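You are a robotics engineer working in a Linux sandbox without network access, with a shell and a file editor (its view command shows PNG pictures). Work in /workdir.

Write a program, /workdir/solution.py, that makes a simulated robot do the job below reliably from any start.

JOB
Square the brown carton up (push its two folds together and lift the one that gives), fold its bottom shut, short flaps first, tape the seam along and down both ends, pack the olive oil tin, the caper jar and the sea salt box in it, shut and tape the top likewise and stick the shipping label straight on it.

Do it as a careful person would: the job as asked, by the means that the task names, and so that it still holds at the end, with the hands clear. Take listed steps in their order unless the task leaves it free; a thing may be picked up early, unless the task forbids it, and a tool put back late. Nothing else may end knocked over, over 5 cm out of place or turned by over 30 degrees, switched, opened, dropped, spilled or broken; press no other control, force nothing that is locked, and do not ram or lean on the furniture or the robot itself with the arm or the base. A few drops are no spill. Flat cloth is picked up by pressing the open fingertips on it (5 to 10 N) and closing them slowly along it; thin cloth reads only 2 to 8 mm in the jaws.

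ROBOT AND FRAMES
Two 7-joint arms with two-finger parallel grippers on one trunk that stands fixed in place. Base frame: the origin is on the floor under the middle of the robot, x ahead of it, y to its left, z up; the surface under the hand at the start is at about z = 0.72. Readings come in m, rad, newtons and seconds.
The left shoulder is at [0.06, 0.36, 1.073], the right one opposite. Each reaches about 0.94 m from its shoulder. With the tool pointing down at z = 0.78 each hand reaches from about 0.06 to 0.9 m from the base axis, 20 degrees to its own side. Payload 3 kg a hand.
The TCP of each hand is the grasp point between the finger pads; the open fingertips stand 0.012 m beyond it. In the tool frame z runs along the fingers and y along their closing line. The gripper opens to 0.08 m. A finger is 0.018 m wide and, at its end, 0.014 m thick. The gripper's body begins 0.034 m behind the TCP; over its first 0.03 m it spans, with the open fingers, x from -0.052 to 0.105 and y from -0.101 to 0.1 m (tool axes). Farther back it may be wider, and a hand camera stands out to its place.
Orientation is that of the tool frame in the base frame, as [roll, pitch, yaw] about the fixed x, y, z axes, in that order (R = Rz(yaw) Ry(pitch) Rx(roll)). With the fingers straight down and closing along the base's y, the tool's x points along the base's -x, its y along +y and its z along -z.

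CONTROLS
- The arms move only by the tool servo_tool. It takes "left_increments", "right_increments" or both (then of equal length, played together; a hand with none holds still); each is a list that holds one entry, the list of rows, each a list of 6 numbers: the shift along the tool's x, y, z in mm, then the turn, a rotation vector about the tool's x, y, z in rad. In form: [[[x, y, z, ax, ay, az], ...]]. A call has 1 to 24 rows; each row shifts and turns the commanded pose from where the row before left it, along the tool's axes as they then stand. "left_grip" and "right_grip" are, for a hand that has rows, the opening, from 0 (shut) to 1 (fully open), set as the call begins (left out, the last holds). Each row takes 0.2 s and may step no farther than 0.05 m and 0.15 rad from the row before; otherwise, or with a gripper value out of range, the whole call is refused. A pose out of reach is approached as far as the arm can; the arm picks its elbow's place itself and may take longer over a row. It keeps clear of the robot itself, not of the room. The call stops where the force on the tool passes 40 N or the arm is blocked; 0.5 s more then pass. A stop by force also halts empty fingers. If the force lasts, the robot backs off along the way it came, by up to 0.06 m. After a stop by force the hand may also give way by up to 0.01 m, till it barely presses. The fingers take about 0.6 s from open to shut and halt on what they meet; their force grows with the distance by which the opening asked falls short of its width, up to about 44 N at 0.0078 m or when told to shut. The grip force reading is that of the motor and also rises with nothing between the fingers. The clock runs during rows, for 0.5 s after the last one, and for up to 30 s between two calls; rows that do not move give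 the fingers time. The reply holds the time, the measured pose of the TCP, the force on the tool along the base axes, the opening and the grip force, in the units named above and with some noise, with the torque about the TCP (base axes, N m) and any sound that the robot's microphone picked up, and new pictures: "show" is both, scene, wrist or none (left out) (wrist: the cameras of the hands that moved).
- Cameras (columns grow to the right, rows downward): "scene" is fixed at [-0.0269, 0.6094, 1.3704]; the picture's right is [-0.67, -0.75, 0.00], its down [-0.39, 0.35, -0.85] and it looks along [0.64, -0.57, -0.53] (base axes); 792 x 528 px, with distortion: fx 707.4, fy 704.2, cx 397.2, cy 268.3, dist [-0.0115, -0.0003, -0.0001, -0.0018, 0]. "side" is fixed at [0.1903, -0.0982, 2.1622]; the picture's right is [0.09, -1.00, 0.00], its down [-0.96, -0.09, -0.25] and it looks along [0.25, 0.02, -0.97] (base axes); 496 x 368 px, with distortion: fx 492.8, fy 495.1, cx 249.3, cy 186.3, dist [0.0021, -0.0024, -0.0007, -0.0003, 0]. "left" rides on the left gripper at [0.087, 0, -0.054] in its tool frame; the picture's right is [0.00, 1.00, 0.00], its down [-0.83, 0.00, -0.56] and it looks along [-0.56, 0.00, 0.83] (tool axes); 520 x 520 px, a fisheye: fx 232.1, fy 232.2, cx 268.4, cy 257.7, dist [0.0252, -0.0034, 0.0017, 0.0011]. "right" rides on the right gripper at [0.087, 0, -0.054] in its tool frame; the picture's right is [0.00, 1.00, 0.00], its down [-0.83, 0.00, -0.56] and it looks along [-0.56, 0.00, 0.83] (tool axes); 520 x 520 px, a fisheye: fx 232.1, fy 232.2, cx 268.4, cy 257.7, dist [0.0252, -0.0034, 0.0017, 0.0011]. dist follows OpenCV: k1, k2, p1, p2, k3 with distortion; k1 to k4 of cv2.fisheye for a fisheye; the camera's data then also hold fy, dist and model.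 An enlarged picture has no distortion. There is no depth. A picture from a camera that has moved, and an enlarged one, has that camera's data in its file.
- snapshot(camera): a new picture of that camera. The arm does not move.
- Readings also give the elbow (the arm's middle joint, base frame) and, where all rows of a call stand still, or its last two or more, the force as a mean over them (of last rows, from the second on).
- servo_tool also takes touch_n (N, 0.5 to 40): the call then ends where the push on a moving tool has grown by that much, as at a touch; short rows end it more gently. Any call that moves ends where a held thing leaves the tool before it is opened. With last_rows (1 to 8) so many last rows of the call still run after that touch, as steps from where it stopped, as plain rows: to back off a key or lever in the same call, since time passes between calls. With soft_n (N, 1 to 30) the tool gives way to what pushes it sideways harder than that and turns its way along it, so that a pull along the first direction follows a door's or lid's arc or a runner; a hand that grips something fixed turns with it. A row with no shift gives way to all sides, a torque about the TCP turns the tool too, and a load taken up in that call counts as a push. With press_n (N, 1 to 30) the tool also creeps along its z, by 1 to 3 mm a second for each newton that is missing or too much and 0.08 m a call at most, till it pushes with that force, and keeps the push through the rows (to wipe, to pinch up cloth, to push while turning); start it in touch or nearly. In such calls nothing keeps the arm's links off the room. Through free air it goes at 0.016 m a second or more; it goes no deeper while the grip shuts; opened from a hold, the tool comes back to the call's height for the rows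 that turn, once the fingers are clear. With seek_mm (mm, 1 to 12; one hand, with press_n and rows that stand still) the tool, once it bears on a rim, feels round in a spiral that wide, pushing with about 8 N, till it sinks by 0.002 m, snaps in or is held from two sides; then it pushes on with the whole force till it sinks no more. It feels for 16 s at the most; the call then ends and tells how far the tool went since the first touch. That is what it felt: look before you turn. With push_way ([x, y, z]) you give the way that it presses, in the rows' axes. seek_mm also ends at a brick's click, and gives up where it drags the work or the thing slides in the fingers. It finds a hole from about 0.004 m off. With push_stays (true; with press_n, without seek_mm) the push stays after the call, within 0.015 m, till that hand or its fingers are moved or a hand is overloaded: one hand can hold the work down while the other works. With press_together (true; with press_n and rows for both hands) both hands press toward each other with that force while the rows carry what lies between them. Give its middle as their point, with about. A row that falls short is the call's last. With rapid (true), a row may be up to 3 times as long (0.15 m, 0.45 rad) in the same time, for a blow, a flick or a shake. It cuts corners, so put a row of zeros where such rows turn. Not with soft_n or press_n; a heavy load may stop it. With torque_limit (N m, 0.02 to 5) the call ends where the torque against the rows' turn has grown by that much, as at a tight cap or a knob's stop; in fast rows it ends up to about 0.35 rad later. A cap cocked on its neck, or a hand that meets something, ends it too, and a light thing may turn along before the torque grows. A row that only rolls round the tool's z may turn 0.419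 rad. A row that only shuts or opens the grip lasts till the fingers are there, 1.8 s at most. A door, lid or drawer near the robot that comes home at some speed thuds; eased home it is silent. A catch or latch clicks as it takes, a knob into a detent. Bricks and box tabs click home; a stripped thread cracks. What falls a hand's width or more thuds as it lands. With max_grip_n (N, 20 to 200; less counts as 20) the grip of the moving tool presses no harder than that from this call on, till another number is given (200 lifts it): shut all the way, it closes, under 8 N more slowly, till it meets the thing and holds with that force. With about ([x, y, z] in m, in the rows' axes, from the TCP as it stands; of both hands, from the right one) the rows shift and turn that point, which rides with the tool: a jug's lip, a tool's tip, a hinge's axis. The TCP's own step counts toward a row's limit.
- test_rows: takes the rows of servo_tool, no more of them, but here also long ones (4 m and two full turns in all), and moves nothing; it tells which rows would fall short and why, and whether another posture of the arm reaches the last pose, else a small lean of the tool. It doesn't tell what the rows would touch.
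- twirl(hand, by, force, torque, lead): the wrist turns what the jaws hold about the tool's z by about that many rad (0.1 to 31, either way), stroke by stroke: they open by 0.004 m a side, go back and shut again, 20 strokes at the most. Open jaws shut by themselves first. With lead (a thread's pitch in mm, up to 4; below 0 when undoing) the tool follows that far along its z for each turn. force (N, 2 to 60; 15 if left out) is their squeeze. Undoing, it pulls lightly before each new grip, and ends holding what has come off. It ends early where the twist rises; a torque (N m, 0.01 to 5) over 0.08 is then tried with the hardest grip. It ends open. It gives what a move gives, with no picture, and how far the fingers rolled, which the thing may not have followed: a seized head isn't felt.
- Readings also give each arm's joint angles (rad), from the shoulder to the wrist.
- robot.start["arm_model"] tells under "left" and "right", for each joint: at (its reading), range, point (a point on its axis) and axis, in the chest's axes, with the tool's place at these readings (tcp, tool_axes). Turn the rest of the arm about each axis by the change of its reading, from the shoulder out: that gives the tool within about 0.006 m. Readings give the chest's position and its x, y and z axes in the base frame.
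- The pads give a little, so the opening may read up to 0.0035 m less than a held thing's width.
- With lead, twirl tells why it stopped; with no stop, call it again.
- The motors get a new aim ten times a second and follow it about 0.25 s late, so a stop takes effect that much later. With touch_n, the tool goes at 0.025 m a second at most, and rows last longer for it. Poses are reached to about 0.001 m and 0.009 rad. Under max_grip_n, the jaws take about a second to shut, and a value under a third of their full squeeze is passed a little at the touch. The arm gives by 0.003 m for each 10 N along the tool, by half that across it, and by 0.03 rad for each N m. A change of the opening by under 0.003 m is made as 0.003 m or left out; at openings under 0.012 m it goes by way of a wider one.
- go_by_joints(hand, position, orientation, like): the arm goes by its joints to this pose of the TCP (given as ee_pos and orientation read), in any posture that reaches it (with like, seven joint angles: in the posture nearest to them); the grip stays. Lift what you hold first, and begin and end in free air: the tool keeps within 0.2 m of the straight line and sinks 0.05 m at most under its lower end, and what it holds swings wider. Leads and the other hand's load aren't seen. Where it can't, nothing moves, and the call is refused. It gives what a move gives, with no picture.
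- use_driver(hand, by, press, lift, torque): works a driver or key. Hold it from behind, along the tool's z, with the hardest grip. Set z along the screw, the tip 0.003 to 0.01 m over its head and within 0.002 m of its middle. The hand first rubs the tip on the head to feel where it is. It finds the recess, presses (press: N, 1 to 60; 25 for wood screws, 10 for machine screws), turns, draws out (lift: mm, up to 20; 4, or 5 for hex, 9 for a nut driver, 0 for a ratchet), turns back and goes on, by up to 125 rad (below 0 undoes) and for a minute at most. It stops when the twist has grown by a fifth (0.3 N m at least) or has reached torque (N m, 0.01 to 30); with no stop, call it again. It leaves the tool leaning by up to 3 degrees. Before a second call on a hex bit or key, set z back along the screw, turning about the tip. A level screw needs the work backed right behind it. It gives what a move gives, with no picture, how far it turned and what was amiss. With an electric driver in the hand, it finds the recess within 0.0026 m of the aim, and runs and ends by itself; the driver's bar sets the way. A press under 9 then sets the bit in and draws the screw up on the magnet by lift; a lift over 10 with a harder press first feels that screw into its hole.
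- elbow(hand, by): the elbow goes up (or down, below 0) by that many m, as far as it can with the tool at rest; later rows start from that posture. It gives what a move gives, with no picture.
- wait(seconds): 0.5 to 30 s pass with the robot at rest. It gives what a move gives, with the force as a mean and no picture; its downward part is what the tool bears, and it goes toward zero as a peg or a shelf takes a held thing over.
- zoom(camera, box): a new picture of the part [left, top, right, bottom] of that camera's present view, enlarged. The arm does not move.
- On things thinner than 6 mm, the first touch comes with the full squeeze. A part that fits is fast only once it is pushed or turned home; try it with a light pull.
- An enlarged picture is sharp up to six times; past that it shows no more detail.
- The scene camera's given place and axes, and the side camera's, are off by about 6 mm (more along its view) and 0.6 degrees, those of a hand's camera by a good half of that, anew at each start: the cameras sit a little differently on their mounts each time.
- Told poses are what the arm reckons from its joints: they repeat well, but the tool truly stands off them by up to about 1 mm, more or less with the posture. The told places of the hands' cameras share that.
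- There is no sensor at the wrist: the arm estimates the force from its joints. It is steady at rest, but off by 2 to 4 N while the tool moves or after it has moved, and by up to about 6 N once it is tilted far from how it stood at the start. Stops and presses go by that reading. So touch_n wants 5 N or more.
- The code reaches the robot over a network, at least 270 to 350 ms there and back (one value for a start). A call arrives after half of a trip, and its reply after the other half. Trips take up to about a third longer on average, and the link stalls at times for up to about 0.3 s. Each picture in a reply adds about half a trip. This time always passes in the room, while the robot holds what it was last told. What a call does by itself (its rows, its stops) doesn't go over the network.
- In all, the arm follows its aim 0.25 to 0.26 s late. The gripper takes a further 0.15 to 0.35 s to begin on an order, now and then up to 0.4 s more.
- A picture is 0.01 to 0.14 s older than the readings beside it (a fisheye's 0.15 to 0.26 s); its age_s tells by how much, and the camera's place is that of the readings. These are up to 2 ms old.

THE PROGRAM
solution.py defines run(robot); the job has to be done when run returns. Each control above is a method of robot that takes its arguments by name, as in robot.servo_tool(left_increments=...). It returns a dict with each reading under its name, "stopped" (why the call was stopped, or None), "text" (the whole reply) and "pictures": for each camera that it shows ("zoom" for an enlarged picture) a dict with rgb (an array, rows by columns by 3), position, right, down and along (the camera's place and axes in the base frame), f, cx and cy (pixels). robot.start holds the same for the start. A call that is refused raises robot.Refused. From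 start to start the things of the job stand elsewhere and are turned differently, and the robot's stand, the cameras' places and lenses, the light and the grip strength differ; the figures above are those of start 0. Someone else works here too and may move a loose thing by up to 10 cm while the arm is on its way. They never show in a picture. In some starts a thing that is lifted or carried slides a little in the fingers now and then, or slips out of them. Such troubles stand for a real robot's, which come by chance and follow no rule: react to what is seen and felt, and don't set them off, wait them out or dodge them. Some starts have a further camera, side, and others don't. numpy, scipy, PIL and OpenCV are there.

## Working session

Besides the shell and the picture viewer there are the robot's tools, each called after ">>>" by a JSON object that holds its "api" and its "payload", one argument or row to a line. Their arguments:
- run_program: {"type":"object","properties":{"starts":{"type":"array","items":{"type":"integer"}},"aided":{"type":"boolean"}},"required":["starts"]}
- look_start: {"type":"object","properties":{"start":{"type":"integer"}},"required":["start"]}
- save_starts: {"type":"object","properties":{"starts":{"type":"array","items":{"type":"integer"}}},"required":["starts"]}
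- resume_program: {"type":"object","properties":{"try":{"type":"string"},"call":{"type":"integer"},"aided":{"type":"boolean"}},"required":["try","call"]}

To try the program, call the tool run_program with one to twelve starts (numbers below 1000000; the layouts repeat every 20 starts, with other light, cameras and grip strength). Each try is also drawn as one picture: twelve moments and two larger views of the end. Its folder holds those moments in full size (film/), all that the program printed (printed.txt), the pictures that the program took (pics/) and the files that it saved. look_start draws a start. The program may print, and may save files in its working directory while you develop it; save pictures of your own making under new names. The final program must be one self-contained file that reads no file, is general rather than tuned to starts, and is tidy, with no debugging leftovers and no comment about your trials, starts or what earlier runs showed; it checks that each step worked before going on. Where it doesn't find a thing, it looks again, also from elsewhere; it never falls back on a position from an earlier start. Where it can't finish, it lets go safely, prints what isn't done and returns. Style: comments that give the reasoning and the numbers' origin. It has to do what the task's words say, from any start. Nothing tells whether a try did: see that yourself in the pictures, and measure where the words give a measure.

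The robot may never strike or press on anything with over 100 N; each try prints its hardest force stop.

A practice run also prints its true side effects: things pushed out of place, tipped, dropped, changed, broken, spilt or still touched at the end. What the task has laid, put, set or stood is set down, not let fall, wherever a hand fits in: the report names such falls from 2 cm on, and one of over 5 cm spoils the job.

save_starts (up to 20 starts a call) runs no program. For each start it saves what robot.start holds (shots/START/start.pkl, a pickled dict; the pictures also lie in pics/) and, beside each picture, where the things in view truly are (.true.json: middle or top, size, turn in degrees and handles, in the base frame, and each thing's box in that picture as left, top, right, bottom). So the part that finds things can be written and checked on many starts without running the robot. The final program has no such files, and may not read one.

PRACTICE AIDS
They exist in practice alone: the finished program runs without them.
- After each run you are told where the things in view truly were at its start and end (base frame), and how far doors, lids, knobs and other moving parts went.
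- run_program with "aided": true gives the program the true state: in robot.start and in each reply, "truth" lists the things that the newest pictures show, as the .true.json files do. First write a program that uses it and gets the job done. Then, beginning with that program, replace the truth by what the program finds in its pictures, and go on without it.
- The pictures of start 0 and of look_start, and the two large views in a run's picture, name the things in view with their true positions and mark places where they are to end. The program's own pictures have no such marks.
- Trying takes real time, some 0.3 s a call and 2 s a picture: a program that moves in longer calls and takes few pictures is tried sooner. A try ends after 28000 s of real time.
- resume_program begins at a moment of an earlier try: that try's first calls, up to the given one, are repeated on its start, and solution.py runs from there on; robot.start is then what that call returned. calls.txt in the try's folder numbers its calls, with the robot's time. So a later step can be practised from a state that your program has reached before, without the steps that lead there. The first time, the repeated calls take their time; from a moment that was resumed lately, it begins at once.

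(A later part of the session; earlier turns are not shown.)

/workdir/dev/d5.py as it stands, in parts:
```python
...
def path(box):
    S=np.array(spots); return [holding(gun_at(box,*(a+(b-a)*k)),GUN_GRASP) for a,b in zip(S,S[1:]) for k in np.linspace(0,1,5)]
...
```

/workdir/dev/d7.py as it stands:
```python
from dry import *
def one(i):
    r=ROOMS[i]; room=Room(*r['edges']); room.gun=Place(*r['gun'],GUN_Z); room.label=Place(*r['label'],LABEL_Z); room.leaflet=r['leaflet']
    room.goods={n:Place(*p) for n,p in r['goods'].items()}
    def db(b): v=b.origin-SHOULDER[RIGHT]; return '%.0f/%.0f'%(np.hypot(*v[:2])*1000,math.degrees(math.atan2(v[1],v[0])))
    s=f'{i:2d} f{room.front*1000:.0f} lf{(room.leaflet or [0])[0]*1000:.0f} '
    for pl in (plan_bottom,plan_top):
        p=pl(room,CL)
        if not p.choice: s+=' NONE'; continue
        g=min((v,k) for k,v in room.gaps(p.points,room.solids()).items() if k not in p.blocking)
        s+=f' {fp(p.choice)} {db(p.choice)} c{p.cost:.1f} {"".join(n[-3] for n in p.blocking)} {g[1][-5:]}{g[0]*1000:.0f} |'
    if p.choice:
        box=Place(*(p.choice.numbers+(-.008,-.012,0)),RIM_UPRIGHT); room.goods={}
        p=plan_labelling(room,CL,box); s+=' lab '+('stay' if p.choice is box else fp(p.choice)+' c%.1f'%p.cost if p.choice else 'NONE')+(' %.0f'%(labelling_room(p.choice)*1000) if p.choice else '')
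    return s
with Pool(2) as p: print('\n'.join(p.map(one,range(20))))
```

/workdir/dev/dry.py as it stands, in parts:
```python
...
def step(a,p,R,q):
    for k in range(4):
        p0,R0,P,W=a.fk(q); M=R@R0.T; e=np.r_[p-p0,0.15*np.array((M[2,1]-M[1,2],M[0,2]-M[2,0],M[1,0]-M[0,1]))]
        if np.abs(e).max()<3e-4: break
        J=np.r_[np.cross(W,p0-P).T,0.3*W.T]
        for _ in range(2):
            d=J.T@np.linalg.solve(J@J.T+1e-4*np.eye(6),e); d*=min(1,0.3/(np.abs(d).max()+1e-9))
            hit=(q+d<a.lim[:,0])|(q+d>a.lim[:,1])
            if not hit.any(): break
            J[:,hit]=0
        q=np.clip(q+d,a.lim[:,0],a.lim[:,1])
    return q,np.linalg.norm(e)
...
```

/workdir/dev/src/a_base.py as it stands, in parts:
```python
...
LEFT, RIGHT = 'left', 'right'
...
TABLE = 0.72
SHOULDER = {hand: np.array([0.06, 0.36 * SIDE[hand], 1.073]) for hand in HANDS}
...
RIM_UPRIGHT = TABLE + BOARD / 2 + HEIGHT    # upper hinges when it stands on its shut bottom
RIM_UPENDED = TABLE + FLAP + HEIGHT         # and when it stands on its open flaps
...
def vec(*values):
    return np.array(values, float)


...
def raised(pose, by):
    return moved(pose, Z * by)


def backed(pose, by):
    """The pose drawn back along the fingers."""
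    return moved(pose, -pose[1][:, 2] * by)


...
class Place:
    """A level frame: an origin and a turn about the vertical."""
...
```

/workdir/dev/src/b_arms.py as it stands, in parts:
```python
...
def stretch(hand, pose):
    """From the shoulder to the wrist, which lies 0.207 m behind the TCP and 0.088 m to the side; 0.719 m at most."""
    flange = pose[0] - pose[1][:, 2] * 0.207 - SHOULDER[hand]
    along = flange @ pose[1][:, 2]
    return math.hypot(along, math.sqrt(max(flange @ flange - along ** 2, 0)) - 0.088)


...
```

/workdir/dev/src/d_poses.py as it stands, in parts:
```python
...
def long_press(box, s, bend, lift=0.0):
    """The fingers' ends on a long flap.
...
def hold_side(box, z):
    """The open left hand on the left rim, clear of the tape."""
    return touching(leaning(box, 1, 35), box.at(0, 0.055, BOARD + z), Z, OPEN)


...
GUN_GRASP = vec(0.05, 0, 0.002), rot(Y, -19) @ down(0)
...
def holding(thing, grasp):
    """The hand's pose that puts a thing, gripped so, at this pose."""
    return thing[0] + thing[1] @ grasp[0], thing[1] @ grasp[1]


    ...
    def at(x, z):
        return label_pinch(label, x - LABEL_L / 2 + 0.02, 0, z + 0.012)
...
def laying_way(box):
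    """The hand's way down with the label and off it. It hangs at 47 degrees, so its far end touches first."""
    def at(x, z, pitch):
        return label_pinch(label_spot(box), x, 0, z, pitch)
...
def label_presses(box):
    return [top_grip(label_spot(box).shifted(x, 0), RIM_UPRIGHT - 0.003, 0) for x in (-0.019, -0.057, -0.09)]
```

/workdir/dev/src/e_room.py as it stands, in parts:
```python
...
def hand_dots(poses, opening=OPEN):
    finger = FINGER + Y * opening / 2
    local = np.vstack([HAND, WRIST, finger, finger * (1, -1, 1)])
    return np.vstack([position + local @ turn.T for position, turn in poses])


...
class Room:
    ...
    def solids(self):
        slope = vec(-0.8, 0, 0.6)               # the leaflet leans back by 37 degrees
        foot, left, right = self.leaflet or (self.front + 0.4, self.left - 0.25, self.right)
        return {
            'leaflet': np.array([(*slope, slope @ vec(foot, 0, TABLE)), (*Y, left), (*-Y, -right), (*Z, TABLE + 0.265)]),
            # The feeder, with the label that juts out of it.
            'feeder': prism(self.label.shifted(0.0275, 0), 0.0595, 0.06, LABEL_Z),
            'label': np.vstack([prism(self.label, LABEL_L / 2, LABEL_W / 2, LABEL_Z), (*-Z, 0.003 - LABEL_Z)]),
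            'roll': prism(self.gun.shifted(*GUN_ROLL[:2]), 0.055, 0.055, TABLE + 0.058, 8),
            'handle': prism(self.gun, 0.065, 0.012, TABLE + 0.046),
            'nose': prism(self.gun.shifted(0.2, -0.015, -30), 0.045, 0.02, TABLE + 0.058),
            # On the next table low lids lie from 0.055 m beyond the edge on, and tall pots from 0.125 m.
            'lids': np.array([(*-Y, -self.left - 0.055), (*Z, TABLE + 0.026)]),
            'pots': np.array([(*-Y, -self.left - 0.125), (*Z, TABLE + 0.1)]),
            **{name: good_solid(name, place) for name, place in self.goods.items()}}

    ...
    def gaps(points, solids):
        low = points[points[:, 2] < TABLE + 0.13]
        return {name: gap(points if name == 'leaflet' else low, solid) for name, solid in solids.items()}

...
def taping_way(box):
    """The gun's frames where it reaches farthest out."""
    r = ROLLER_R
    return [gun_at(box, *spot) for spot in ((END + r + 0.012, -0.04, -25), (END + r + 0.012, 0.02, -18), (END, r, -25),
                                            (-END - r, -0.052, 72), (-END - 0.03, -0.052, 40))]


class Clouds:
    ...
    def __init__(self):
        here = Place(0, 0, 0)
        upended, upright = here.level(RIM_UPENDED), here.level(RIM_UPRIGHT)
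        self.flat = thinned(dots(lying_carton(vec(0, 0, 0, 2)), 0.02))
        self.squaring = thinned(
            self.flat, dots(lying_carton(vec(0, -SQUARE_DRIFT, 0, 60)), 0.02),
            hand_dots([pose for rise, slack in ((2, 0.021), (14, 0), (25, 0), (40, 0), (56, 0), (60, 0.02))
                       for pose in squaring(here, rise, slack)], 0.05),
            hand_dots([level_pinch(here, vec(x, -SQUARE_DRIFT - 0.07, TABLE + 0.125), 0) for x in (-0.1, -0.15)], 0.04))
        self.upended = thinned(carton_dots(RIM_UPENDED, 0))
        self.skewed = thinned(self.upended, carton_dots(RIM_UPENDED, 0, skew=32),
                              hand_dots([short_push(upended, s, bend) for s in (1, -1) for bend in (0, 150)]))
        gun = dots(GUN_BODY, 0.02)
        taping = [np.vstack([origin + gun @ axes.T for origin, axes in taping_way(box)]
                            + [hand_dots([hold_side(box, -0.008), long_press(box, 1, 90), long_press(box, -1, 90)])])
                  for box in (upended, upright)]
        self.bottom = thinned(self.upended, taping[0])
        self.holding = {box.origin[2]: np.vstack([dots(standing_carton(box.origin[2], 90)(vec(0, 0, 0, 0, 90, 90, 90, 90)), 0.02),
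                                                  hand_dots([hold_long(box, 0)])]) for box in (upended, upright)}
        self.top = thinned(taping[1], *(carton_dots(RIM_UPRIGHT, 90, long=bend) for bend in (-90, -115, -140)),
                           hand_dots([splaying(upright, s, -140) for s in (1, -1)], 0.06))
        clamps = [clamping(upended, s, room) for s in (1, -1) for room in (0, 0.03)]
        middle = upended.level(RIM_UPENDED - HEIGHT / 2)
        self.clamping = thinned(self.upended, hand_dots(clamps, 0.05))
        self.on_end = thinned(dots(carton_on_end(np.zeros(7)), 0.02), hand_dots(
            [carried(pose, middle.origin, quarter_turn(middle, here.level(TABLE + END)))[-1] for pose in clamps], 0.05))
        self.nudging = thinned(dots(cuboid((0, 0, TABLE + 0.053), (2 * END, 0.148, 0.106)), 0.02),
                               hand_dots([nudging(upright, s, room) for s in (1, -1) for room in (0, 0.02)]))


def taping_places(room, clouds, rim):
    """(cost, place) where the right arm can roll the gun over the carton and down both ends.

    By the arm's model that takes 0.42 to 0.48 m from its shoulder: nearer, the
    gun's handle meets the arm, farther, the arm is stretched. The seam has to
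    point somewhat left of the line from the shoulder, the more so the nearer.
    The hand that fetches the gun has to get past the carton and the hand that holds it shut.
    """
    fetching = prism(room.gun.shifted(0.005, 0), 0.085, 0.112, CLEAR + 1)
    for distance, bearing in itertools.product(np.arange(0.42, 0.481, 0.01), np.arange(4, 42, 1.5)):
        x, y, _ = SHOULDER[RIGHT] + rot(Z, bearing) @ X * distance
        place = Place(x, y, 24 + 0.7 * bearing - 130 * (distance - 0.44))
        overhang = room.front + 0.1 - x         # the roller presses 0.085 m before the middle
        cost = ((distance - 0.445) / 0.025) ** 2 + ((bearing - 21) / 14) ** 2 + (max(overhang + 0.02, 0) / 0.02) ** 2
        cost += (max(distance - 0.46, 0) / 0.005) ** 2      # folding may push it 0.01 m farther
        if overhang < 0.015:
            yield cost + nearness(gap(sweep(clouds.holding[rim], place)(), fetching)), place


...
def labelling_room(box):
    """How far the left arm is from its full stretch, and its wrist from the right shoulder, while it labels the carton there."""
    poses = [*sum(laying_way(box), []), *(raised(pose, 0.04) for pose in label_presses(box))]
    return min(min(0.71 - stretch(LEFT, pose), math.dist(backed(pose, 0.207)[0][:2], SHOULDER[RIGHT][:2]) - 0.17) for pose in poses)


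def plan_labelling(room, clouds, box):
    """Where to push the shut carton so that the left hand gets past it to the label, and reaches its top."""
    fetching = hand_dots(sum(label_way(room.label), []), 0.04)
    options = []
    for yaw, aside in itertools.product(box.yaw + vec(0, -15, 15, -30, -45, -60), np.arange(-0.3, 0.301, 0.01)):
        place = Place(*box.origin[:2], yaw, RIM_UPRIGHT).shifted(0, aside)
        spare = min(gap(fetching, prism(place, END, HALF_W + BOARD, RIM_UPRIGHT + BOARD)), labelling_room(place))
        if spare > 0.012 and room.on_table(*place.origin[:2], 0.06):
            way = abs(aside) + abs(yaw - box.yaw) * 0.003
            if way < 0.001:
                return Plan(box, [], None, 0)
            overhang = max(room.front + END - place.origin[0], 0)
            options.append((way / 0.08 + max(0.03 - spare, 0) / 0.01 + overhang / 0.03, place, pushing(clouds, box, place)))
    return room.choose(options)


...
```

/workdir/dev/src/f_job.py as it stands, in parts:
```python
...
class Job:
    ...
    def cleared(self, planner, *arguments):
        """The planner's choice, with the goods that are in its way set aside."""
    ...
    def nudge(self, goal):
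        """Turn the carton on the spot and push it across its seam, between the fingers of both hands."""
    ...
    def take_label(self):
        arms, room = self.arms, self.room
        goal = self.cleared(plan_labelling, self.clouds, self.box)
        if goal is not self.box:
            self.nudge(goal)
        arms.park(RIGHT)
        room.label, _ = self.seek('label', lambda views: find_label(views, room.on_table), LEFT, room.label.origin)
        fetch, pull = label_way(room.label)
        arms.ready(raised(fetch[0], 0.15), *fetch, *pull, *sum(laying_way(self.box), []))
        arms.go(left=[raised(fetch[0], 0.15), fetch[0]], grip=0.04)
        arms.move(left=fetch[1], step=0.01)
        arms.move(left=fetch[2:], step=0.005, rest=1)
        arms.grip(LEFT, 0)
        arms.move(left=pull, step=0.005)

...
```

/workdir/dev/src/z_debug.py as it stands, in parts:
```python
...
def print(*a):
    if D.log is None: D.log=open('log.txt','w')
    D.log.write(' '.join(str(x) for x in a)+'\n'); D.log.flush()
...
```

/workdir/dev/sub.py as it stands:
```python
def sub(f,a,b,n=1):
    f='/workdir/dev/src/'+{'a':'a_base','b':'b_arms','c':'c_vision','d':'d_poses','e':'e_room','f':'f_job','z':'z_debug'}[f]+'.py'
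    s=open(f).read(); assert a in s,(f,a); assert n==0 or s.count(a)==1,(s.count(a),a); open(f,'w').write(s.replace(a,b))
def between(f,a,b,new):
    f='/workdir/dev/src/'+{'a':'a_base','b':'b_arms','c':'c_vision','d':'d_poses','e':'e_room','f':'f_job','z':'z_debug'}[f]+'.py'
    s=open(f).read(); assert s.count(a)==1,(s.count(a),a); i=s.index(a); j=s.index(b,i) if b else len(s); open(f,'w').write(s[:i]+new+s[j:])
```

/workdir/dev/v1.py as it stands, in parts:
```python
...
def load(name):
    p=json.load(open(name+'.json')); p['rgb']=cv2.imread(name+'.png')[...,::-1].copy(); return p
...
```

```bash
cd /workdir/dev; cat > /tmp/e.py <<'E'
from sub import *
sub('e','''        foot, left, right = self.leaflet or (self.front + 0.4, self.left - 0.25, self.right)
        return {
            'leaflet': np.array([(*slope, slope @ vec(foot, 0, TABLE)), (*Y, left), (*-Y, -right), (*Z, TABLE + 0.265)]),
''','''
        def leaflet(foot, left, right):
            return np.array([(*slope, slope @ vec(foot, 0, TABLE)), (*Y, left), (*-Y, -right), (*Z, TABLE + 0.265)])
        return {
            'leaflet': leaflet(*(self.leaflet or (self.front + 0.4, self.left - 0.25, self.right))),
''')
sub('e','''            # On the next table low lids lie from 0.055 m beyond the edge on, and tall pots from 0.125 m.
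''','''            # The next table has a leaflet too; low lids lie on it from 0.055 m beyond the edge on, and tall pots from 0.125 m.
            'next leaflet': leaflet(self.front + 0.46, self.left + 0.5, self.left + 0.02),
''')
sub('e',"if name == 'leaflet' else low","if 'leaflet' in name else low")
sub('e','''                            + [hand_dots([hold_side(box, -0.008), long_press(box, 1, 90), long_press(box, -1, 90)])])
''','''                            + [hand_dots([hold_side(box, -0.008), long_press(box, 1, 90), long_press(box, -1, 90)]),
                               hand_dots([holding(frame, GUN_GRASP) for frame in taping_way(box)], 0.022)])
''')
sub('e','''    By the arm's model that takes 0.42 to 0.48 m from its shoulder: nearer, the
    gun's handle meets the arm, farther, the arm is stretched. The seam has to
    point somewhat left of the line from the shoulder, the more so the nearer.
''','''    By the arm's model that takes 0.42 to 0.48 m from its shoulder: nearer, the
    gun's handle meets the arm, farther, the arm is stretched. Over the upended
    carton the handle is level with the shoulder, so that needs 0.45 m. The seam has to
    point somewhat left of the line from the shoulder, the more so the nearer.
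''')
sub('e',"np.arange(0.42, 0.481, 0.01)","np.arange(0.45 if rim == RIM_UPENDED else 0.42, 0.481, 0.01)")
sub('e','''    """How far the left arm is from its full stretch, and its wrist from the right shoulder, while it labels the carton there."""
    poses = [*sum(laying_way(box), []), *(raised(pose, 0.04) for pose in label_presses(box))]
    return min(min(0.71 - stretch(LEFT, pose), math.dist(backed(pose, 0.207)[0][:2], SHOULDER[RIGHT][:2]) - 0.17) for pose in poses)
''','''    """How far the left arm is from its full stretch, and its wrist from the right shoulder, while it labels the carton there.

    By the arms' model the two keep 0.225 m apart, and more when the hand points left, which turns the wrist's bulge backward.
    """
    poses = [*sum(laying_way(box), []), *(raised(pose, 0.04) for pose in label_presses(box))]
    least = 0.225 + 0.0008 * max(box.yaw - 10, 0)
    return min(min(0.71 - stretch(LEFT, pose), math.dist(backed(pose, 0.207)[0][:2], SHOULDER[RIGHT][:2]) - least) for pose in poses)
''')
E
cat sub.py; PYTHONPATH=. python /tmp/e.py; grep -n "frame" src/e_room.py; python d7.py
```

```text
def sub(f,a,b,n=1):
    f='/workdir/dev/src/'+{'a':'a_base','b':'b_arms','c':'c_vision','d':'d_poses','e':'e_room','f':'f_job','z':'z_debug'}[f]+'.py'
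    s=open(f).read(); assert a in s,(f,a); assert n==0 or s.count(a)==1,(s.count(a),a); open(f,'w').write(s.replace(a,b))
def between(f,a,b,new):
    f='/workdir/dev/src/'+{'a':'a_base','b':'b_arms','c':'c_vision','d':'d_poses','e':'e_room','f':'f_job','z':'z_debug'}[f]+'.py'
    s=open(f).read(); assert s.count(a)==1,(s.count(a),a); i=s.index(a); j=s.index(b,i) if b else len(s); open(f,'w').write(s[:i]+new+s[j:])
149:    """The gun's frames where it reaches farthest out."""
173:                               hand_dots([holding(frame, GUN_GRASP) for frame in taping_way(box)], 0.022)])
 0 f350 lf840  (460,-133,42) 460/30 c1.0  roll66 | (460,-133,42) 460/30 c2.4  label39 | lab (494,-173,57) c1.3 33
 1 f344 lf826  (482,-202,37) 450/20 c0.0  label52 | (445,-193,43) 420/24 c6.4  label10 | lab (428,-233,-17) c3.5 62
 2 f390 lf856  (482,-177,38) 460/24 c3.1  roll68 | (482,-177,38) 460/24 c9.6  label21 | lab (523,-252,38) c1.1 32
 3 f344 lf842  (482,-202,37) 450/20 c0.0  label49 | (449,-203,42) 420/22 c11.0  r jar18 | lab (435,-234,-18) c3.1 70
 4 f294 lf788  (452,-138,43) 450/30 c0.4  roll82 | (437,-133,46) 440/31 c4.3  label18 | lab (508,-222,46) c1.8 27
 5 f344 lf842  (482,-202,37) 450/20 c0.0  label55 | (454,-189,42) 430/23 c3.8  label18 | lab (446,-201,-3) c1.9 52
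 6 f350 lf842  (466,-144,41) 460/28 c0.9  label44 | (452,-138,43) 450/30 c3.7  label13 | lab (495,-182,58) c1.4 30
 7 f302 lf786  (482,-202,37) 450/20 c0.0  eeder46 | (493,-284,31) 440/10 c4.3  eeder15 | lab (485,-266,1) c1.6 29
 8 f244 lf674  (473,-181,39) 450/24 c0.1  eeder39 | (411,-95,50) 440/37 c11.2  label27 | lab (407,-147,5) c2.2 46
 9 f300 lf794  (482,-202,37) 450/20 c0.0  label27 | (483,-285,32) 430/10 c9.0  eeder6 | lab (475,-297,-13) c3.0 17
10 f244 lf722  (405,-71,51) 450/40 c2.0  label18 | (389,-84,53) 430/40 c12.3  andle10 | lab (371,-185,-7) c3.6 35
11 f296 lf772  (482,-202,37) 450/20 c0.0  eeder47 | (493,-284,31) 440/10 c2.8  eeder14 | lab (485,-266,1) c1.6 29
12 f250 lf714  (473,-181,39) 450/24 c0.1  eeder35 | (454,-189,42) 430/23 c10.8  eeder6 | lab (438,-161,12) c1.6 31
13 f340 lf820  (482,-202,37) 450/20 c0.0  label46 | (437,-133,46) 440/31 c4.5  eeder18 | lab (511,-283,31) c4.1 16
14 f250 lf670  (482,-202,37) 450/20 c0.0  aflet35 | (414,-134,49) 420/32 c14.9  r jar10 | lab (395,-205,-11) c3.0 43
15 f404 lf882  (495,-210,35) 460/19 c2.5  label53 | (491,-199,36) 460/20 c9.5  eeder24 | lab (523,36,-9) c4.8 212
16 f300 lf776  (489,-225,35) 450/18 c0.1  r jar25 | (475,-298,33) 420/8 c7.8  eeder6 | lab (474,-281,-12) c2.1 32
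17 f302 lf776  (482,-202,37) 450/20 c0.0  r jar37 | (474,-287,34) 420/10 c5.4  roll17 | lab (468,-289,-11) c1.9 29
18 f248 lf700  (482,-202,37) 450/20 c0.0  label33 | (420,-144,48) 420/31 c12.6  label6 | lab (410,-165,-12) c2.5 88
19 f398 lf890  (505,-245,32) 460/14 c1.0  eeder54 | (487,-188,37) 460/22 c6.4  label13 | lab (526,-264,37) c1.8 24
```

```bash
cd /workdir/dev; cat > /tmp/t.py <<'E'
import sys; sys.path.insert(0,'/workdir/dev')
from dry import *
R=np.load('/tmp/d6.npy')
B=[Place(*r[:3],RIM_UPRIGHT) for r in R]
res=[]
for a in (0.036,0.06,0.08,0.1,0.12,0.14,0.17):
  for cy in (-.36,-.39,-.42,-.45):
    d=np.array([math.dist(b.at(-0.204,a)[:2],(0.06,cy)) for b in B])
    o=np.argsort(-d); bad=np.cumsum(R[o,3]<0.034); n=(bad<=2).sum(); res.append((n,a,cy,d[o[n-1]],(R[o[:n],3]*1000).min()))
for x in sorted(res)[::-1][:8]: print(np.round(x,3))
print((R[:,3]>0.034).sum())
E
python /tmp/t.py
```

```text
[251.     0.06  -0.39   0.25  27.62]
[249.      0.036  -0.42    0.262  27.62 ]
[245.      0.08   -0.36    0.241  27.62 ]
[245.      0.036  -0.45    0.283  27.62 ]
[240.     0.06  -0.36   0.24  27.62]
[238.      0.06   -0.42    0.276  27.62 ]
[231.      0.08   -0.39    0.265  27.62 ]
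[230.      0.036  -0.39    0.258  27.62 ]
277
```

```bash
cd /workdir/dev; cat > /tmp/e.py <<'E'
from sub import *
between('e','''    By the arms' model the two keep 0.225''','def plan_labelling','''    The wrist passes 0.2 m behind the carton's middle and 0.08 m left of it; by the arms' model it needs 0.23 m.
    """
    poses = [*sum(laying_way(box), []), *(raised(pose, 0.04) for pose in label_presses(box))]
    return min(0.71 - max(stretch(LEFT, pose) for pose in poses), math.dist(box.at(-0.204, 0.08)[:2], SHOULDER[RIGHT][:2]) - 0.23)


''')
sub('e','box.yaw + vec(0, -15, 15, -30, -45, -60)','box.yaw - np.arange(0, 61, 10)')
sub('e','hand_dots([holding(frame, GUN_GRASP) for frame in taping_way(box)], 0.022)','hand_dots([holding(spot, GUN_GRASP) for spot in taping_way(box)], 0.022)')
sub('f','''        goal = self.cleared(plan_labelling, self.clouds, self.box)
        if goal is not self.box:
            self.nudge(goal)
''','''        for _ in range(2):
            goal = self.cleared(plan_labelling, self.clouds, self.box)
            if goal is self.box:
                break
            self.nudge(goal)
''')
E
PYTHONPATH=. python /tmp/e.py; python d7.py | cut -d'|' -f2-
```

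```text
 (460,-133,42) 460/30 c2.4  label39 | lab (456,-155,22) c1.0 39
 (445,-193,43) 420/24 c6.4  label10 | lab (432,-244,-7) c3.1 54
 (482,-177,38) 460/24 c9.6  label21 | lab (523,-252,38) c1.4 27
 (449,-203,42) 420/22 c11.0  r jar18 | lab (437,-244,-8) c2.8 61
 (437,-133,46) 440/31 c4.3  label18 | lab (431,-165,6) c1.7 70
 (454,-189,42) 430/23 c3.8  label18 | lab (447,-211,2) c1.8 57
 (452,-138,43) 450/30 c3.7  label13 | lab (448,-170,13) c1.7 50
 (493,-284,31) 440/10 c4.3  eeder15 | lab (485,-286,1) c1.3 33
 (411,-95,50) 440/37 c11.2  label27 | lab (412,-156,10) c2.1 53
 (483,-285,32) 430/10 c9.0  eeder6 | lab (475,-297,2) c2.3 18
 (389,-84,53) 430/40 c12.3  andle10 | lab (387,-195,3) c3.2 31
 (493,-284,31) 440/10 c2.8  eeder14 | lab (485,-286,1) c1.3 33
 (454,-189,42) 430/23 c10.8  eeder6 | lab (446,-201,12) c1.1 30
 (437,-133,46) 440/31 c4.5  eeder18 | lab (517,-267,36) c3.6 17
 (414,-134,49) 420/32 c14.9  r jar10 | lab (405,-216,-1) c2.7 37
 (491,-199,36) 460/20 c9.5  eeder24 | lab (500,18,-4) c4.8 227
 (475,-298,33) 420/8 c7.8  eeder6 | lab (470,-290,-7) c1.8 31
 (474,-287,34) 420/10 c5.4  roll17 | lab (467,-289,-6) c1.6 34
 (420,-144,48) 420/31 c12.6  label6 | lab (411,-176,-2) c2.1 79
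 (487,-188,37) 460/22 c6.4  label13 | lab (526,-264,37) c1.8 24
```

```bash
cd /workdir/dev; for d in ../runs/07[4-9]*; do n=$(grep -c "gun lifted" $d/log.txt); [ $n -gt 0 ] && echo "$(basename $d) lifts $n $(grep -o 'ff[0-9]*' $d/log.txt | sort -u | head -3| tr '\n' ' ') :: $(grep -A1 '^[a-z].*held thing left' $d/log.txt | grep -o '#[0-9]* .*' | sed 's/:[0-9]*//g' | cut -c1-60| tr '\n' ';') $(grep 'servo.*held thing' $d/log.txt | grep -o '#[0-9]*' | tr '\n' ' ')"; done; ls ../runs/079_start104 | grep -v json | tail -30 | tr '\n' ' '
```

```text
074_start0 lifts 1 ff44  ::  
074_start11 lifts 1 ff33  ::  
074_start12 lifts 1 ff40  ::  
074_start14 lifts 1 ff42  ::  
074_start15 lifts 2 ff45 ff46  ::  
074_start2 lifts 3 ff38  :: #319 <lambda> pack take move ; #319 
074_start3 lifts 1 ff23  ::  
074_start4 lifts 1 ff21  ::  
074_start7 lifts 1 ff30 ff31  ::  
074_start8 lifts 1 ff30  ::  
074_start9 lifts 1 ff30  ::  
076_start10 lifts 2 ff33  ::  
076_start11 lifts 3 ff ff33  ::  
076_start12 lifts 1 ff40  ::  
076_start14 lifts 1 ff42  ::  
076_start15 lifts 3 ff45  ::  
076_start16 lifts 3 ff41  :: #254 shut_and_tape take_gun move ; #254 
076_start17 lifts 2 ff29 ff30  ::  
076_start18 lifts 4 ff38  ::  
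076_start19 lifts 1 ff44  ::  
076_start2 lifts 1 ff38  ::  
076_start4 lifts 2 ff21 ff22  :: #167 shut_and_tape take_gun move ; #167 
076_start8 lifts 3 ff30  ::  
077_start15 lifts 1 ff45  ::  
077_start19 lifts 1 ff45  ::  
077_start2 lifts 1 ff38  ::  
077_start4 lifts 1 ff21  ::  
077_start8 lifts 1 ff30  ::  
079_start100 lifts 3 ff ff34 ff35  ::  
079_start103 lifts 3 ff45  :: #151 shut_and_tape take_gun move ;#235 shut_and_tape put_gun go move ; #151 #235 
079_start104 lifts 1 ff30  :: #158 shut_and_tape put_gun go move ; #158 
079_start107 lifts 2 ff44  ::  
079_start108 lifts 2 ff37  :: #284 <lambda> pack take move ; #284 
079_start109 lifts 4 ff20 ff21  :: #170 shut_and_tape roll_tape roll_tape go move ; #169 
079_start110 lifts 2 ff27  :: #421 shut_and_tape take_gun move ;#471 shut_and_tape take_gun move ;#521 shut_and_tape take_gun move ; #421 #471 #521 
079_start111 lifts 2 ff30  ::  
079_start112 lifts 1 ff25  ::  
079_start114 lifts 5 ff38 ff39  ::  
079_start115 lifts 2 ff23  ::  
079_start116 lifts 2 ff37  ::  
v221r.png v224r.png v226r.png v228r.png v237l.png v238r.png v241l.png v242r.png v250r.png v253r.png v255r.png v258r.png y1_left.png y1_right.png y1_scene.png y2_left.png y2_right.png y2_scene.png y3_left.png y3_right.png y3_scene.png y4_left.png y4_right.png y4_scene.png y5_left.png y5_right.png y5_scene.png z_left.png z_right.png z_scene.png 
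```

```bash
cd /workdir/dev; sed -n '/^\[14\]/,/^\[15\]/p' ../runs/079_start110/log.txt | grep -v " see \|hover" | cut -c1-170; ./Q 79 110 417 422 R; ./Q 79 104 154 158 R; ./Q 79 103 148 151 R;  ./Q 79 103 232 235 R; ./Q 79 109 166 169 R
```

```text
[14] shutting and taping the top #384 t916
  #385 go_by stops so far: 1, the hardest at 49 N
  #386 servo stops so far: 1, the hardest at 49 N
  #387 servo stops so far: 1, the hardest at 49 N
  #389 servo stops so far: 1, the hardest at 49 N
  #390 servo stops so far: 1, the hardest at 49 N
  #391 servo stops so far: 1, the hardest at 49 N
  #392 servo stops so far: 1, the hardest at 49 N
  #393 servo stops so far: 1, the hardest at 49 N
  #394 servo stops so far: 1, the hardest at 49 N
  #395 servo stops so far: 1, the hardest at 49 N
  #396 servo stops so far: 1, the hardest at 49 N
  #397 servo stops so far: 1, the hardest at 49 N
  #398 servo stops so far: 1, the hardest at 49 N
  #399 servo stops so far: 1, the hardest at 49 N
  #400 servo stops so far: 1, the hardest at 49 N
  #401 servo stops so far: 1, the hardest at 49 N
  #402 servo stops so far: 1, the hardest at 49 N
  #403 servo stops so far: 1, the hardest at 49 N
  #404 servo stops so far: 1, the hardest at 49 N
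  #405 servo stops so far: 1, the hardest at 49 N
  #406 go_by stops so far: 1, the hardest at 49 N
  #407 moved olive oil tin (409,-75,746)->(406,-83,746) yaw-126.0 tilt3
  #407 moved caper jar (349,-148,760)->(347,-158,760) yaw11.0 tilt0
  #407 moved sea salt box (398,-87,786)->(394,-95,786) yaw53.0 tilt3
  #408 servo stops so far: 1, the hardest at 49 N
  #409 go_by stops so far: 1, the hardest at 49 N
  #410 go_by stops so far: 1, the hardest at 49 N
  find_gun gun (372,-403,14.0) e(5.6,-1.8,0.0)
  #412 servo stops so far: 1, the hardest at 49 N
  #413 servo stops so far: 1, the hardest at 49 N
  refit v414r (372,-402,14.0) e(6.1,-1.1,0.0) a0.66 d2.6
  #415 servo stops so far: 1, the hardest at 49 N
  refit v416r (372,-402,13.7) e(5.7,-0.7,-0.3) a0.52 d1.2
  #417 servo stops so far: 1, the hardest at 49 N
  #418 servo stops so far: 1, the hardest at 49 N
  #419 servo stops so far: 1, the hardest at 49 N
  #420 servo stops so far: 1, the hardest at 49 N
  #421 servo stops so far: 1, the hardest at 49 N | stopped in row 4 (right hand): the held thing left the tool; the commanded pose is now the measured one
shutting and taping the top: stopped in row 4 (right hand): the held thing left the tool; the commanded pose is now the measured one
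  TROUBLE2 #421 shut_and_tape:2209 take_gun:2116 move:405 
  #425 servo stops so far: 1, the hardest at 49 N
  #426 servo stops so far: 1, the hardest at 49 N
  #427 servo stops so far: 1, the hardest at 49 N
  #428 servo stops so far: 1, the hardest at 49 N
  #429 go_by stops so far: 1, the hardest at 49 N
  #430 go_by stops so far: 1, the hardest at 49 N
  #431 go_by stops so far: 1, the hardest at 49 N
  #434 go_by stops so far: 1, the hardest at 49 N
  #435 go_by stops so far: 1, the hardest at 49 N
  #438 go_by stops so far: 1, the hardest at 49 N
  #439 servo stops so far: 1, the hardest at 49 N
  #440 servo stops so far: 1, the hardest at 49 N
  #442 servo stops so far: 1, the hardest at 49 N
  #443 servo stops so far: 1, the hardest at 49 N
  #444 servo stops so far: 1, the hardest at 49 N
  #445 servo stops so far: 1, the hardest at 49 N
  #446 servo stops so far: 1, the hardest at 49 N
  #447 servo stops so far: 1, the hardest at 49 N
  #448 servo stops so far: 1, the hardest at 49 N
  #449 servo stops so far: 1, the hardest at 49 N
  #450 servo stops so far: 1, the hardest at 49 N
  #451 servo stops so far: 1, the hardest at 49 N
  #452 servo stops so far: 1, the hardest at 49 N
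  #453 servo stops so far: 1, the hardest at 49 N
  #454 servo stops so far: 1, the hardest at 49 N
  #455 servo stops so far: 1, the hardest at 49 N
  #456 servo stops so far: 1, the hardest at 49 N
  #457 go_by stops so far: 1, the hardest at 49 N
  #458 moved red tape gun (446,-365,749)->(511,-389,749) yaw20.0 tilt0
  #459 servo stops so far: 1, the hardest at 49 N
  #460 go_by stops so far: 1, the hardest at 49 N
  #461 go_by stops so far: 1, the hardest at 49 N
  find_gun gun (437,-435,19.9) e(1.4,-1.1,-0.1)
  #463 servo stops so far: 1, the hardest at 49 N
  #464 servo stops so far: 1, the hardest at 49 N
  refit v465r (442,-434,20.1) e(5.9,-1.3,0.1) a0.61 d5.5
  #466 servo stops so far: 1, the hardest at 49 N
  refit v467r (441,-434,20.2) e(5.9,-1.1,0.2) a0.44 d1.3
  #468 servo stops so far: 1, the hardest at 49 N
  #469 servo stops so far: 1, the hardest at 49 N
  #470 servo stops so far: 1, the hardest at 49 N
  #471 servo stops so far: 1, the hardest at 49 N | stopped in row 5 (right hand): the held thing left the tool; the commanded pose is now the measured one
shutting and taping the top: stopped in row 5 (right hand): the held thing left the tool; the commanded pose is now the measured one
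  TROUBLE3 #471 shut_and_tape:2209 take_gun:2116 move:405 
  #475 servo stops so far: 1, the hardest at 49 N
  #476 servo stops so far: 1, the hardest at 49 N
  #477 servo stops so far: 1, the hardest at 49 N
  #478 servo stops so far: 1, the hardest at 49 N
  #479 go_by stops so far: 1, the hardest at 49 N
  #480 go_by stops so far: 1, the hardest at 49 N
  #481 go_by stops so far: 1, the hardest at 49 N
  #484 go_by stops so far: 1, the hardest at 49 N
  #485 go_by stops so far: 1, the hardest at 49 N
  #488 go_by stops so far: 1, the hardest at 49 N
  #489 servo stops so far: 1, the hardest at 49 N
  #490 servo stops so far: 1, the hardest at 49 N
  #492 servo stops so far: 1, the hardest at 49 N
  #493 servo stops so far: 1, the hardest at 49 N
  #494 servo stops so far: 1, the hardest at 49 N
  #495 servo stops so far: 1, the hardest at 49 N
  #496 servo stops so far: 1, the hardest at 49 N
  #497 servo stops so far: 1, the hardest at 49 N
  #498 servo stops so far: 1, the hardest at 49 N
  #499 servo stops so far: 1, the hardest at 49 N
  #500 servo stops so far: 1, the hardest at 49 N
  #501 servo stops so far: 1, the hardest at 49 N
  #502 servo stops so far: 1, the hardest at 49 N
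  #503 servo stops so far: 1, the hardest at 49 N
  #504 servo stops so far: 1, the hardest at 49 N
  #505 servo stops so far: 1, the hardest at 49 N
  #506 servo stops so far: 1, the hardest at 49 N
  #507 go_by stops so far: 1, the hardest at 49 N
  #509 servo stops so far: 1, the hardest at 49 N
  #510 go_by stops so far: 1, the hardest at 49 N
  #511 go_by stops so far: 1, the hardest at 49 N
  find_gun gun (440,-436,20.6) e(4.7,-0.6,0.6)
  #513 servo stops so far: 1, the hardest at 49 N
  #514 servo stops so far: 1, the hardest at 49 N
  refit v515r (441,-435,20.8) e(5.2,-0.6,0.8) a0.57 d1.9
  #516 servo stops so far: 1, the hardest at 49 N
  refit v517r (440,-434,20.5) e(5.1,0.4,0.5) a0.50 d1.4
  #518 servo stops so far: 1, the hardest at 49 N
  #519 servo stops so far: 1, the hardest at 49 N
  #520 servo stops so far: 1, the hardest at 49 N
  #521 servo stops so far: 1, the hardest at 49 N | stopped in row 5 (right hand): the held thing left the tool; the commanded pose is now the measured one
shutting and taping the top: stopped in row 5 (right hand): the held thing left the tool; the commanded pose is now the measured one
  TROUBLE4 #521 shut_and_tape:2209 take_gun:2116 move:405 
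  #525 servo stops so far: 1, the hardest at 49 N
  #526 servo stops so far: 1, the hardest at 49 N
  #527 servo stops so far: 1, the hardest at 49 N
  #528 servo stops so far: 1, the hardest at 49 N
  #529 go_by stops so far: 1, the hardest at 49 N
  #530 go_by stops so far: 1, the hardest at 49 N
  #531 go_by stops so far: 1, the hardest at 49 N
  #534 go_by stops so far: 1, the hardest at 49 N
  #535 go_by stops so far: 1, the hardest at 49 N
  #538 go_by stops so far: 1, the hardest at 49 N
  #539 servo stops so far: 1, the hardest at 49 N
  #540 servo stops so far: 1, the hardest at 49 N
  #542 servo stops so far: 1, the hardest at 49 N
  #543 servo stops so far: 1, the hardest at 49 N
  #544 servo stops so far: 1, the hardest at 49 N
  #545 servo stops so far: 1, the hardest at 49 N
  #546 servo stops so far: 1, the hardest at 49 N
  #547 servo stops so far: 1, the hardest at 49 N
  #548 servo stops so far: 1, the hardest at 49 N
  #549 servo stops so far: 1, the hardest at 49 N
  #550 servo stops so far: 1, the hardest at 49 N
  #551 servo stops so far: 1, the hardest at 49 N
  #552 servo stops so far: 1, the hardest at 49 N
  #553 servo stops so far: 1, the hardest at 49 N
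  #554 servo stops so far: 1, the hardest at 49 N
  #555 servo stops so far: 1, the hardest at 49 N
  #556 servo stops so far: 1, the hardest at 49 N
  #557 go_by stops so far: 1, the hardest at 49 N
  #559 servo stops so far: 1, the hardest at 49 N
  #560 go_by stops so far: 1, the hardest at 49 N
  #561 go_by stops so far: 1, the hardest at 49 N
  find_gun gun (440,-434,20.1) e(4.8,-0.8,0.1)
  #563 servo stops so far: 1, the hardest at 49 N
  #564 servo stops so far: 1, the hardest at 49 N
  refit v565r (441,-434,20.2) e(5.0,-0.8,0.2) a0.68 d2.5
  #566 servo stops so far: 1, the hardest at 49 N
  refit v567r (440,-433,19.7) e(4.7,0.1,-0.3) a0.47 d1.8
  #568 servo stops so far: 1, the hardest at 49 N
  #569 servo stops so far: 1, the hardest at 49 N
  #570 servo stops so far: 1, the hardest at 49 N
  #571 servo stops so far: 1, the hardest at 49 N
  #572 servo stops so far: 1, the hardest at 49 N
  gun lifted handle (-18.6,1.0,-1.4) centre (81.8,18.5,-1.3) ff27 o22.1
  #574 servo stops so far: 1, the hardest at 49 N
  #575 servo stops so far: 1, the hardest at 49 N
  #576 servo stops so far: 1, the hardest at 49 N
  #577 servo stops so far: 1, the hardest at 49 N
  #578 servo stops so far: 1, the hardest at 49 N
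  #579 servo stops so far: 1, the hardest at 49 N
  #580 servo stops so far: 1, the hardest at 49 N
  #581 servo stops so far: 1, the hardest at 49 N
  #582 servo stops so far: 1, the hardest at 49 N
  #583 servo stops so far: 1, the hardest at 49 N
  #584 servo stops so far: 1, the hardest at 49 N
  #585 servo stops so far: 1, the hardest at 49 N
  #586 servo stops so far: 1, the hardest at 49 N
  #587 servo stops so far: 1, the hardest at 49 N
  #588 servo heard: rip, rip, snap, rip | stops so far: 1, the hardest at 49 N
  #589 servo stops so far: 1, the hardest at 49 N
  #590 servo heard: snap | stops so far: 1, the hardest at 49 N
  #591 servo stops so far: 1, the hardest at 49 N
  #592 servo stops so far: 1, the hardest at 49 N
  #593 servo stops so far: 1, the hardest at 49 N
  gun after handle (-17.6,0.5,-0.7) centre (83.4,17.6,-1.0) ff27 o22.1
  #595 servo stops so far: 1, the hardest at 49 N
  #596 go_by stops so far: 1, the hardest at 49 N
  #597 servo stops so far: 1, the hardest at 49 N
  #598 servo stops so far: 1, the hardest at 49 N
  #599 servo stops so far: 1, the hardest at 49 N
  #600 servo stops so far: 1, the hardest at 49 N
  #601 servo stops so far: 1, the hardest at 49 N
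  #602 servo stops so far: 1, the hardest at 49 N
  #603 servo stops so far: 1, the hardest at 49 N
  #604 go_by stops so far: 1, the hardest at 49 N
  #605 go_by stops so far: 1, the hardest at 49 N
  #606 go_by stops so far: 1, the hardest at 49 N
  tape (1.000,0.072,0.072) v607l
[15] sticking the label on #608 t1454
417 1000 servo (420,-391,760) F(-2,-0,-1) o39.9 q(-1.62,0.91,1.02,2.68,-2.08,0.55,0.98)
418 1001 servo (420,-391,751) F(0,0,0) o39.9 q(-1.62,0.95,0.99,2.67,-2.18,0.56,1.03)
419 1003 servo (420,-391,751) F(-0,-0,2) o22.1 q(-1.63,0.95,0.99,2.67,-2.18,0.55,1.02)
420 1005 servo (444,-385,791) F(1,1,-5) o22.1 q(-1.63,0.85,1.11,2.67,-1.97,0.52,0.96)
421 1007 servo (465,-380,872) F(2,-2,-2) o0.0 q(-1.83,0.71,1.45,2.73,-1.55,0.48,0.72)
154 368 servo (531,-332,1151) F(-4,-1,-4) o22.0 q(-1.28,0.94,1.47,1.68,0.20,1.94,1.26)
156 370 servo (531,-332,1151) F(-3,-0,-6) o22.0 q(-1.27,0.94,1.47,1.68,0.20,1.94,1.26)
157 372 go_by (530,-332,1151) F(-4,-1,-2) o22.0 q(-1.27,0.94,1.47,1.68,0.20,1.94,1.26)
158 374 servo (541,-349,1138) F(-2,-0,2) o0.0 q(-1.45,0.86,1.67,1.82,-0.13,1.71,0.88)
148 334 servo (572,-532,760) F(2,1,0) o39.9 q(-1.45,0.99,0.90,2.20,-1.57,0.42,0.42)
149 335 servo (573,-532,752) F(1,1,1) o39.9 q(-1.43,1.01,0.89,2.18,-1.59,0.42,0.43)
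150 337 servo (572,-532,752) F(2,1,0) o21.9 q(-1.43,1.01,0.89,2.18,-1.59,0.42,0.43)
151 339 servo (572,-532,792) F(2,0,-2) o0.0 q(-1.50,0.94,0.98,2.25,-1.48,0.44,0.36)
233 542 servo (523,-415,1150) F(0,2,-4) o22.1 q(-1.41,0.89,1.42,1.65,0.21,2.01,1.19)
234 545 go_by (523,-415,1150) F(2,2,-5) o22.1 q(-1.41,0.89,1.42,1.65,0.21,2.01,1.19)
235 550 servo (568,-532,1111) F(-1,2,-1) o0.0 q(-1.98,0.98,1.90,2.21,-0.94,1.12,0.07)
166 355 servo (469,-597,791) F(0,2,-5) o22.0 q(-1.95,1.02,1.09,2.43,-1.59,0.54,0.21)
167 358 servo (470,-598,1051) F(0,2,-4) o22.0 q(-2.38,0.99,1.91,2.46,-0.92,1.00,-0.09)
169 361 servo (500,-522,1075) F(-0,2,-1) o0.0 q(-2.16,0.86,1.93,2.30,-0.59,1.20,0.17)
```

```bash
cd /workdir/dev; ls ../runs/079_start104 | grep "^v.*png" | tr '\n' ' '; ./M @79_104 3 520 y1_scene y1_right v221r v224r v226r v228r
```

```text
v003l.png v004r.png v007l.png v008r.png v010l.png v011r.png v013l.png v014r.png v021l.png v022r.png v024l.png v025r.png v027l.png v028r.png v040l.png v041r.png v047l.png v059l.png v060r.png v063l.png v064r.png v073l.png v074r.png v077l.png v084l.png v085r.png v088l.png v089r.png v092l.png v100l.png v101r.png v105l.png v120r.png v123r.png v126r.png v128r.png v166l.png v167r.png v170l.png v171r.png v174l.png v175r.png v183l.png v184r.png v192r.png v195r.png v197r.png v199r.png v208l.png v209r.png v212l.png v213r.png v221r.png v224r.png v226r.png v228r.png v237l.png v238r.png v241l.png v242r.png v250r.png v253r.png v255r.png v258r.png 
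```

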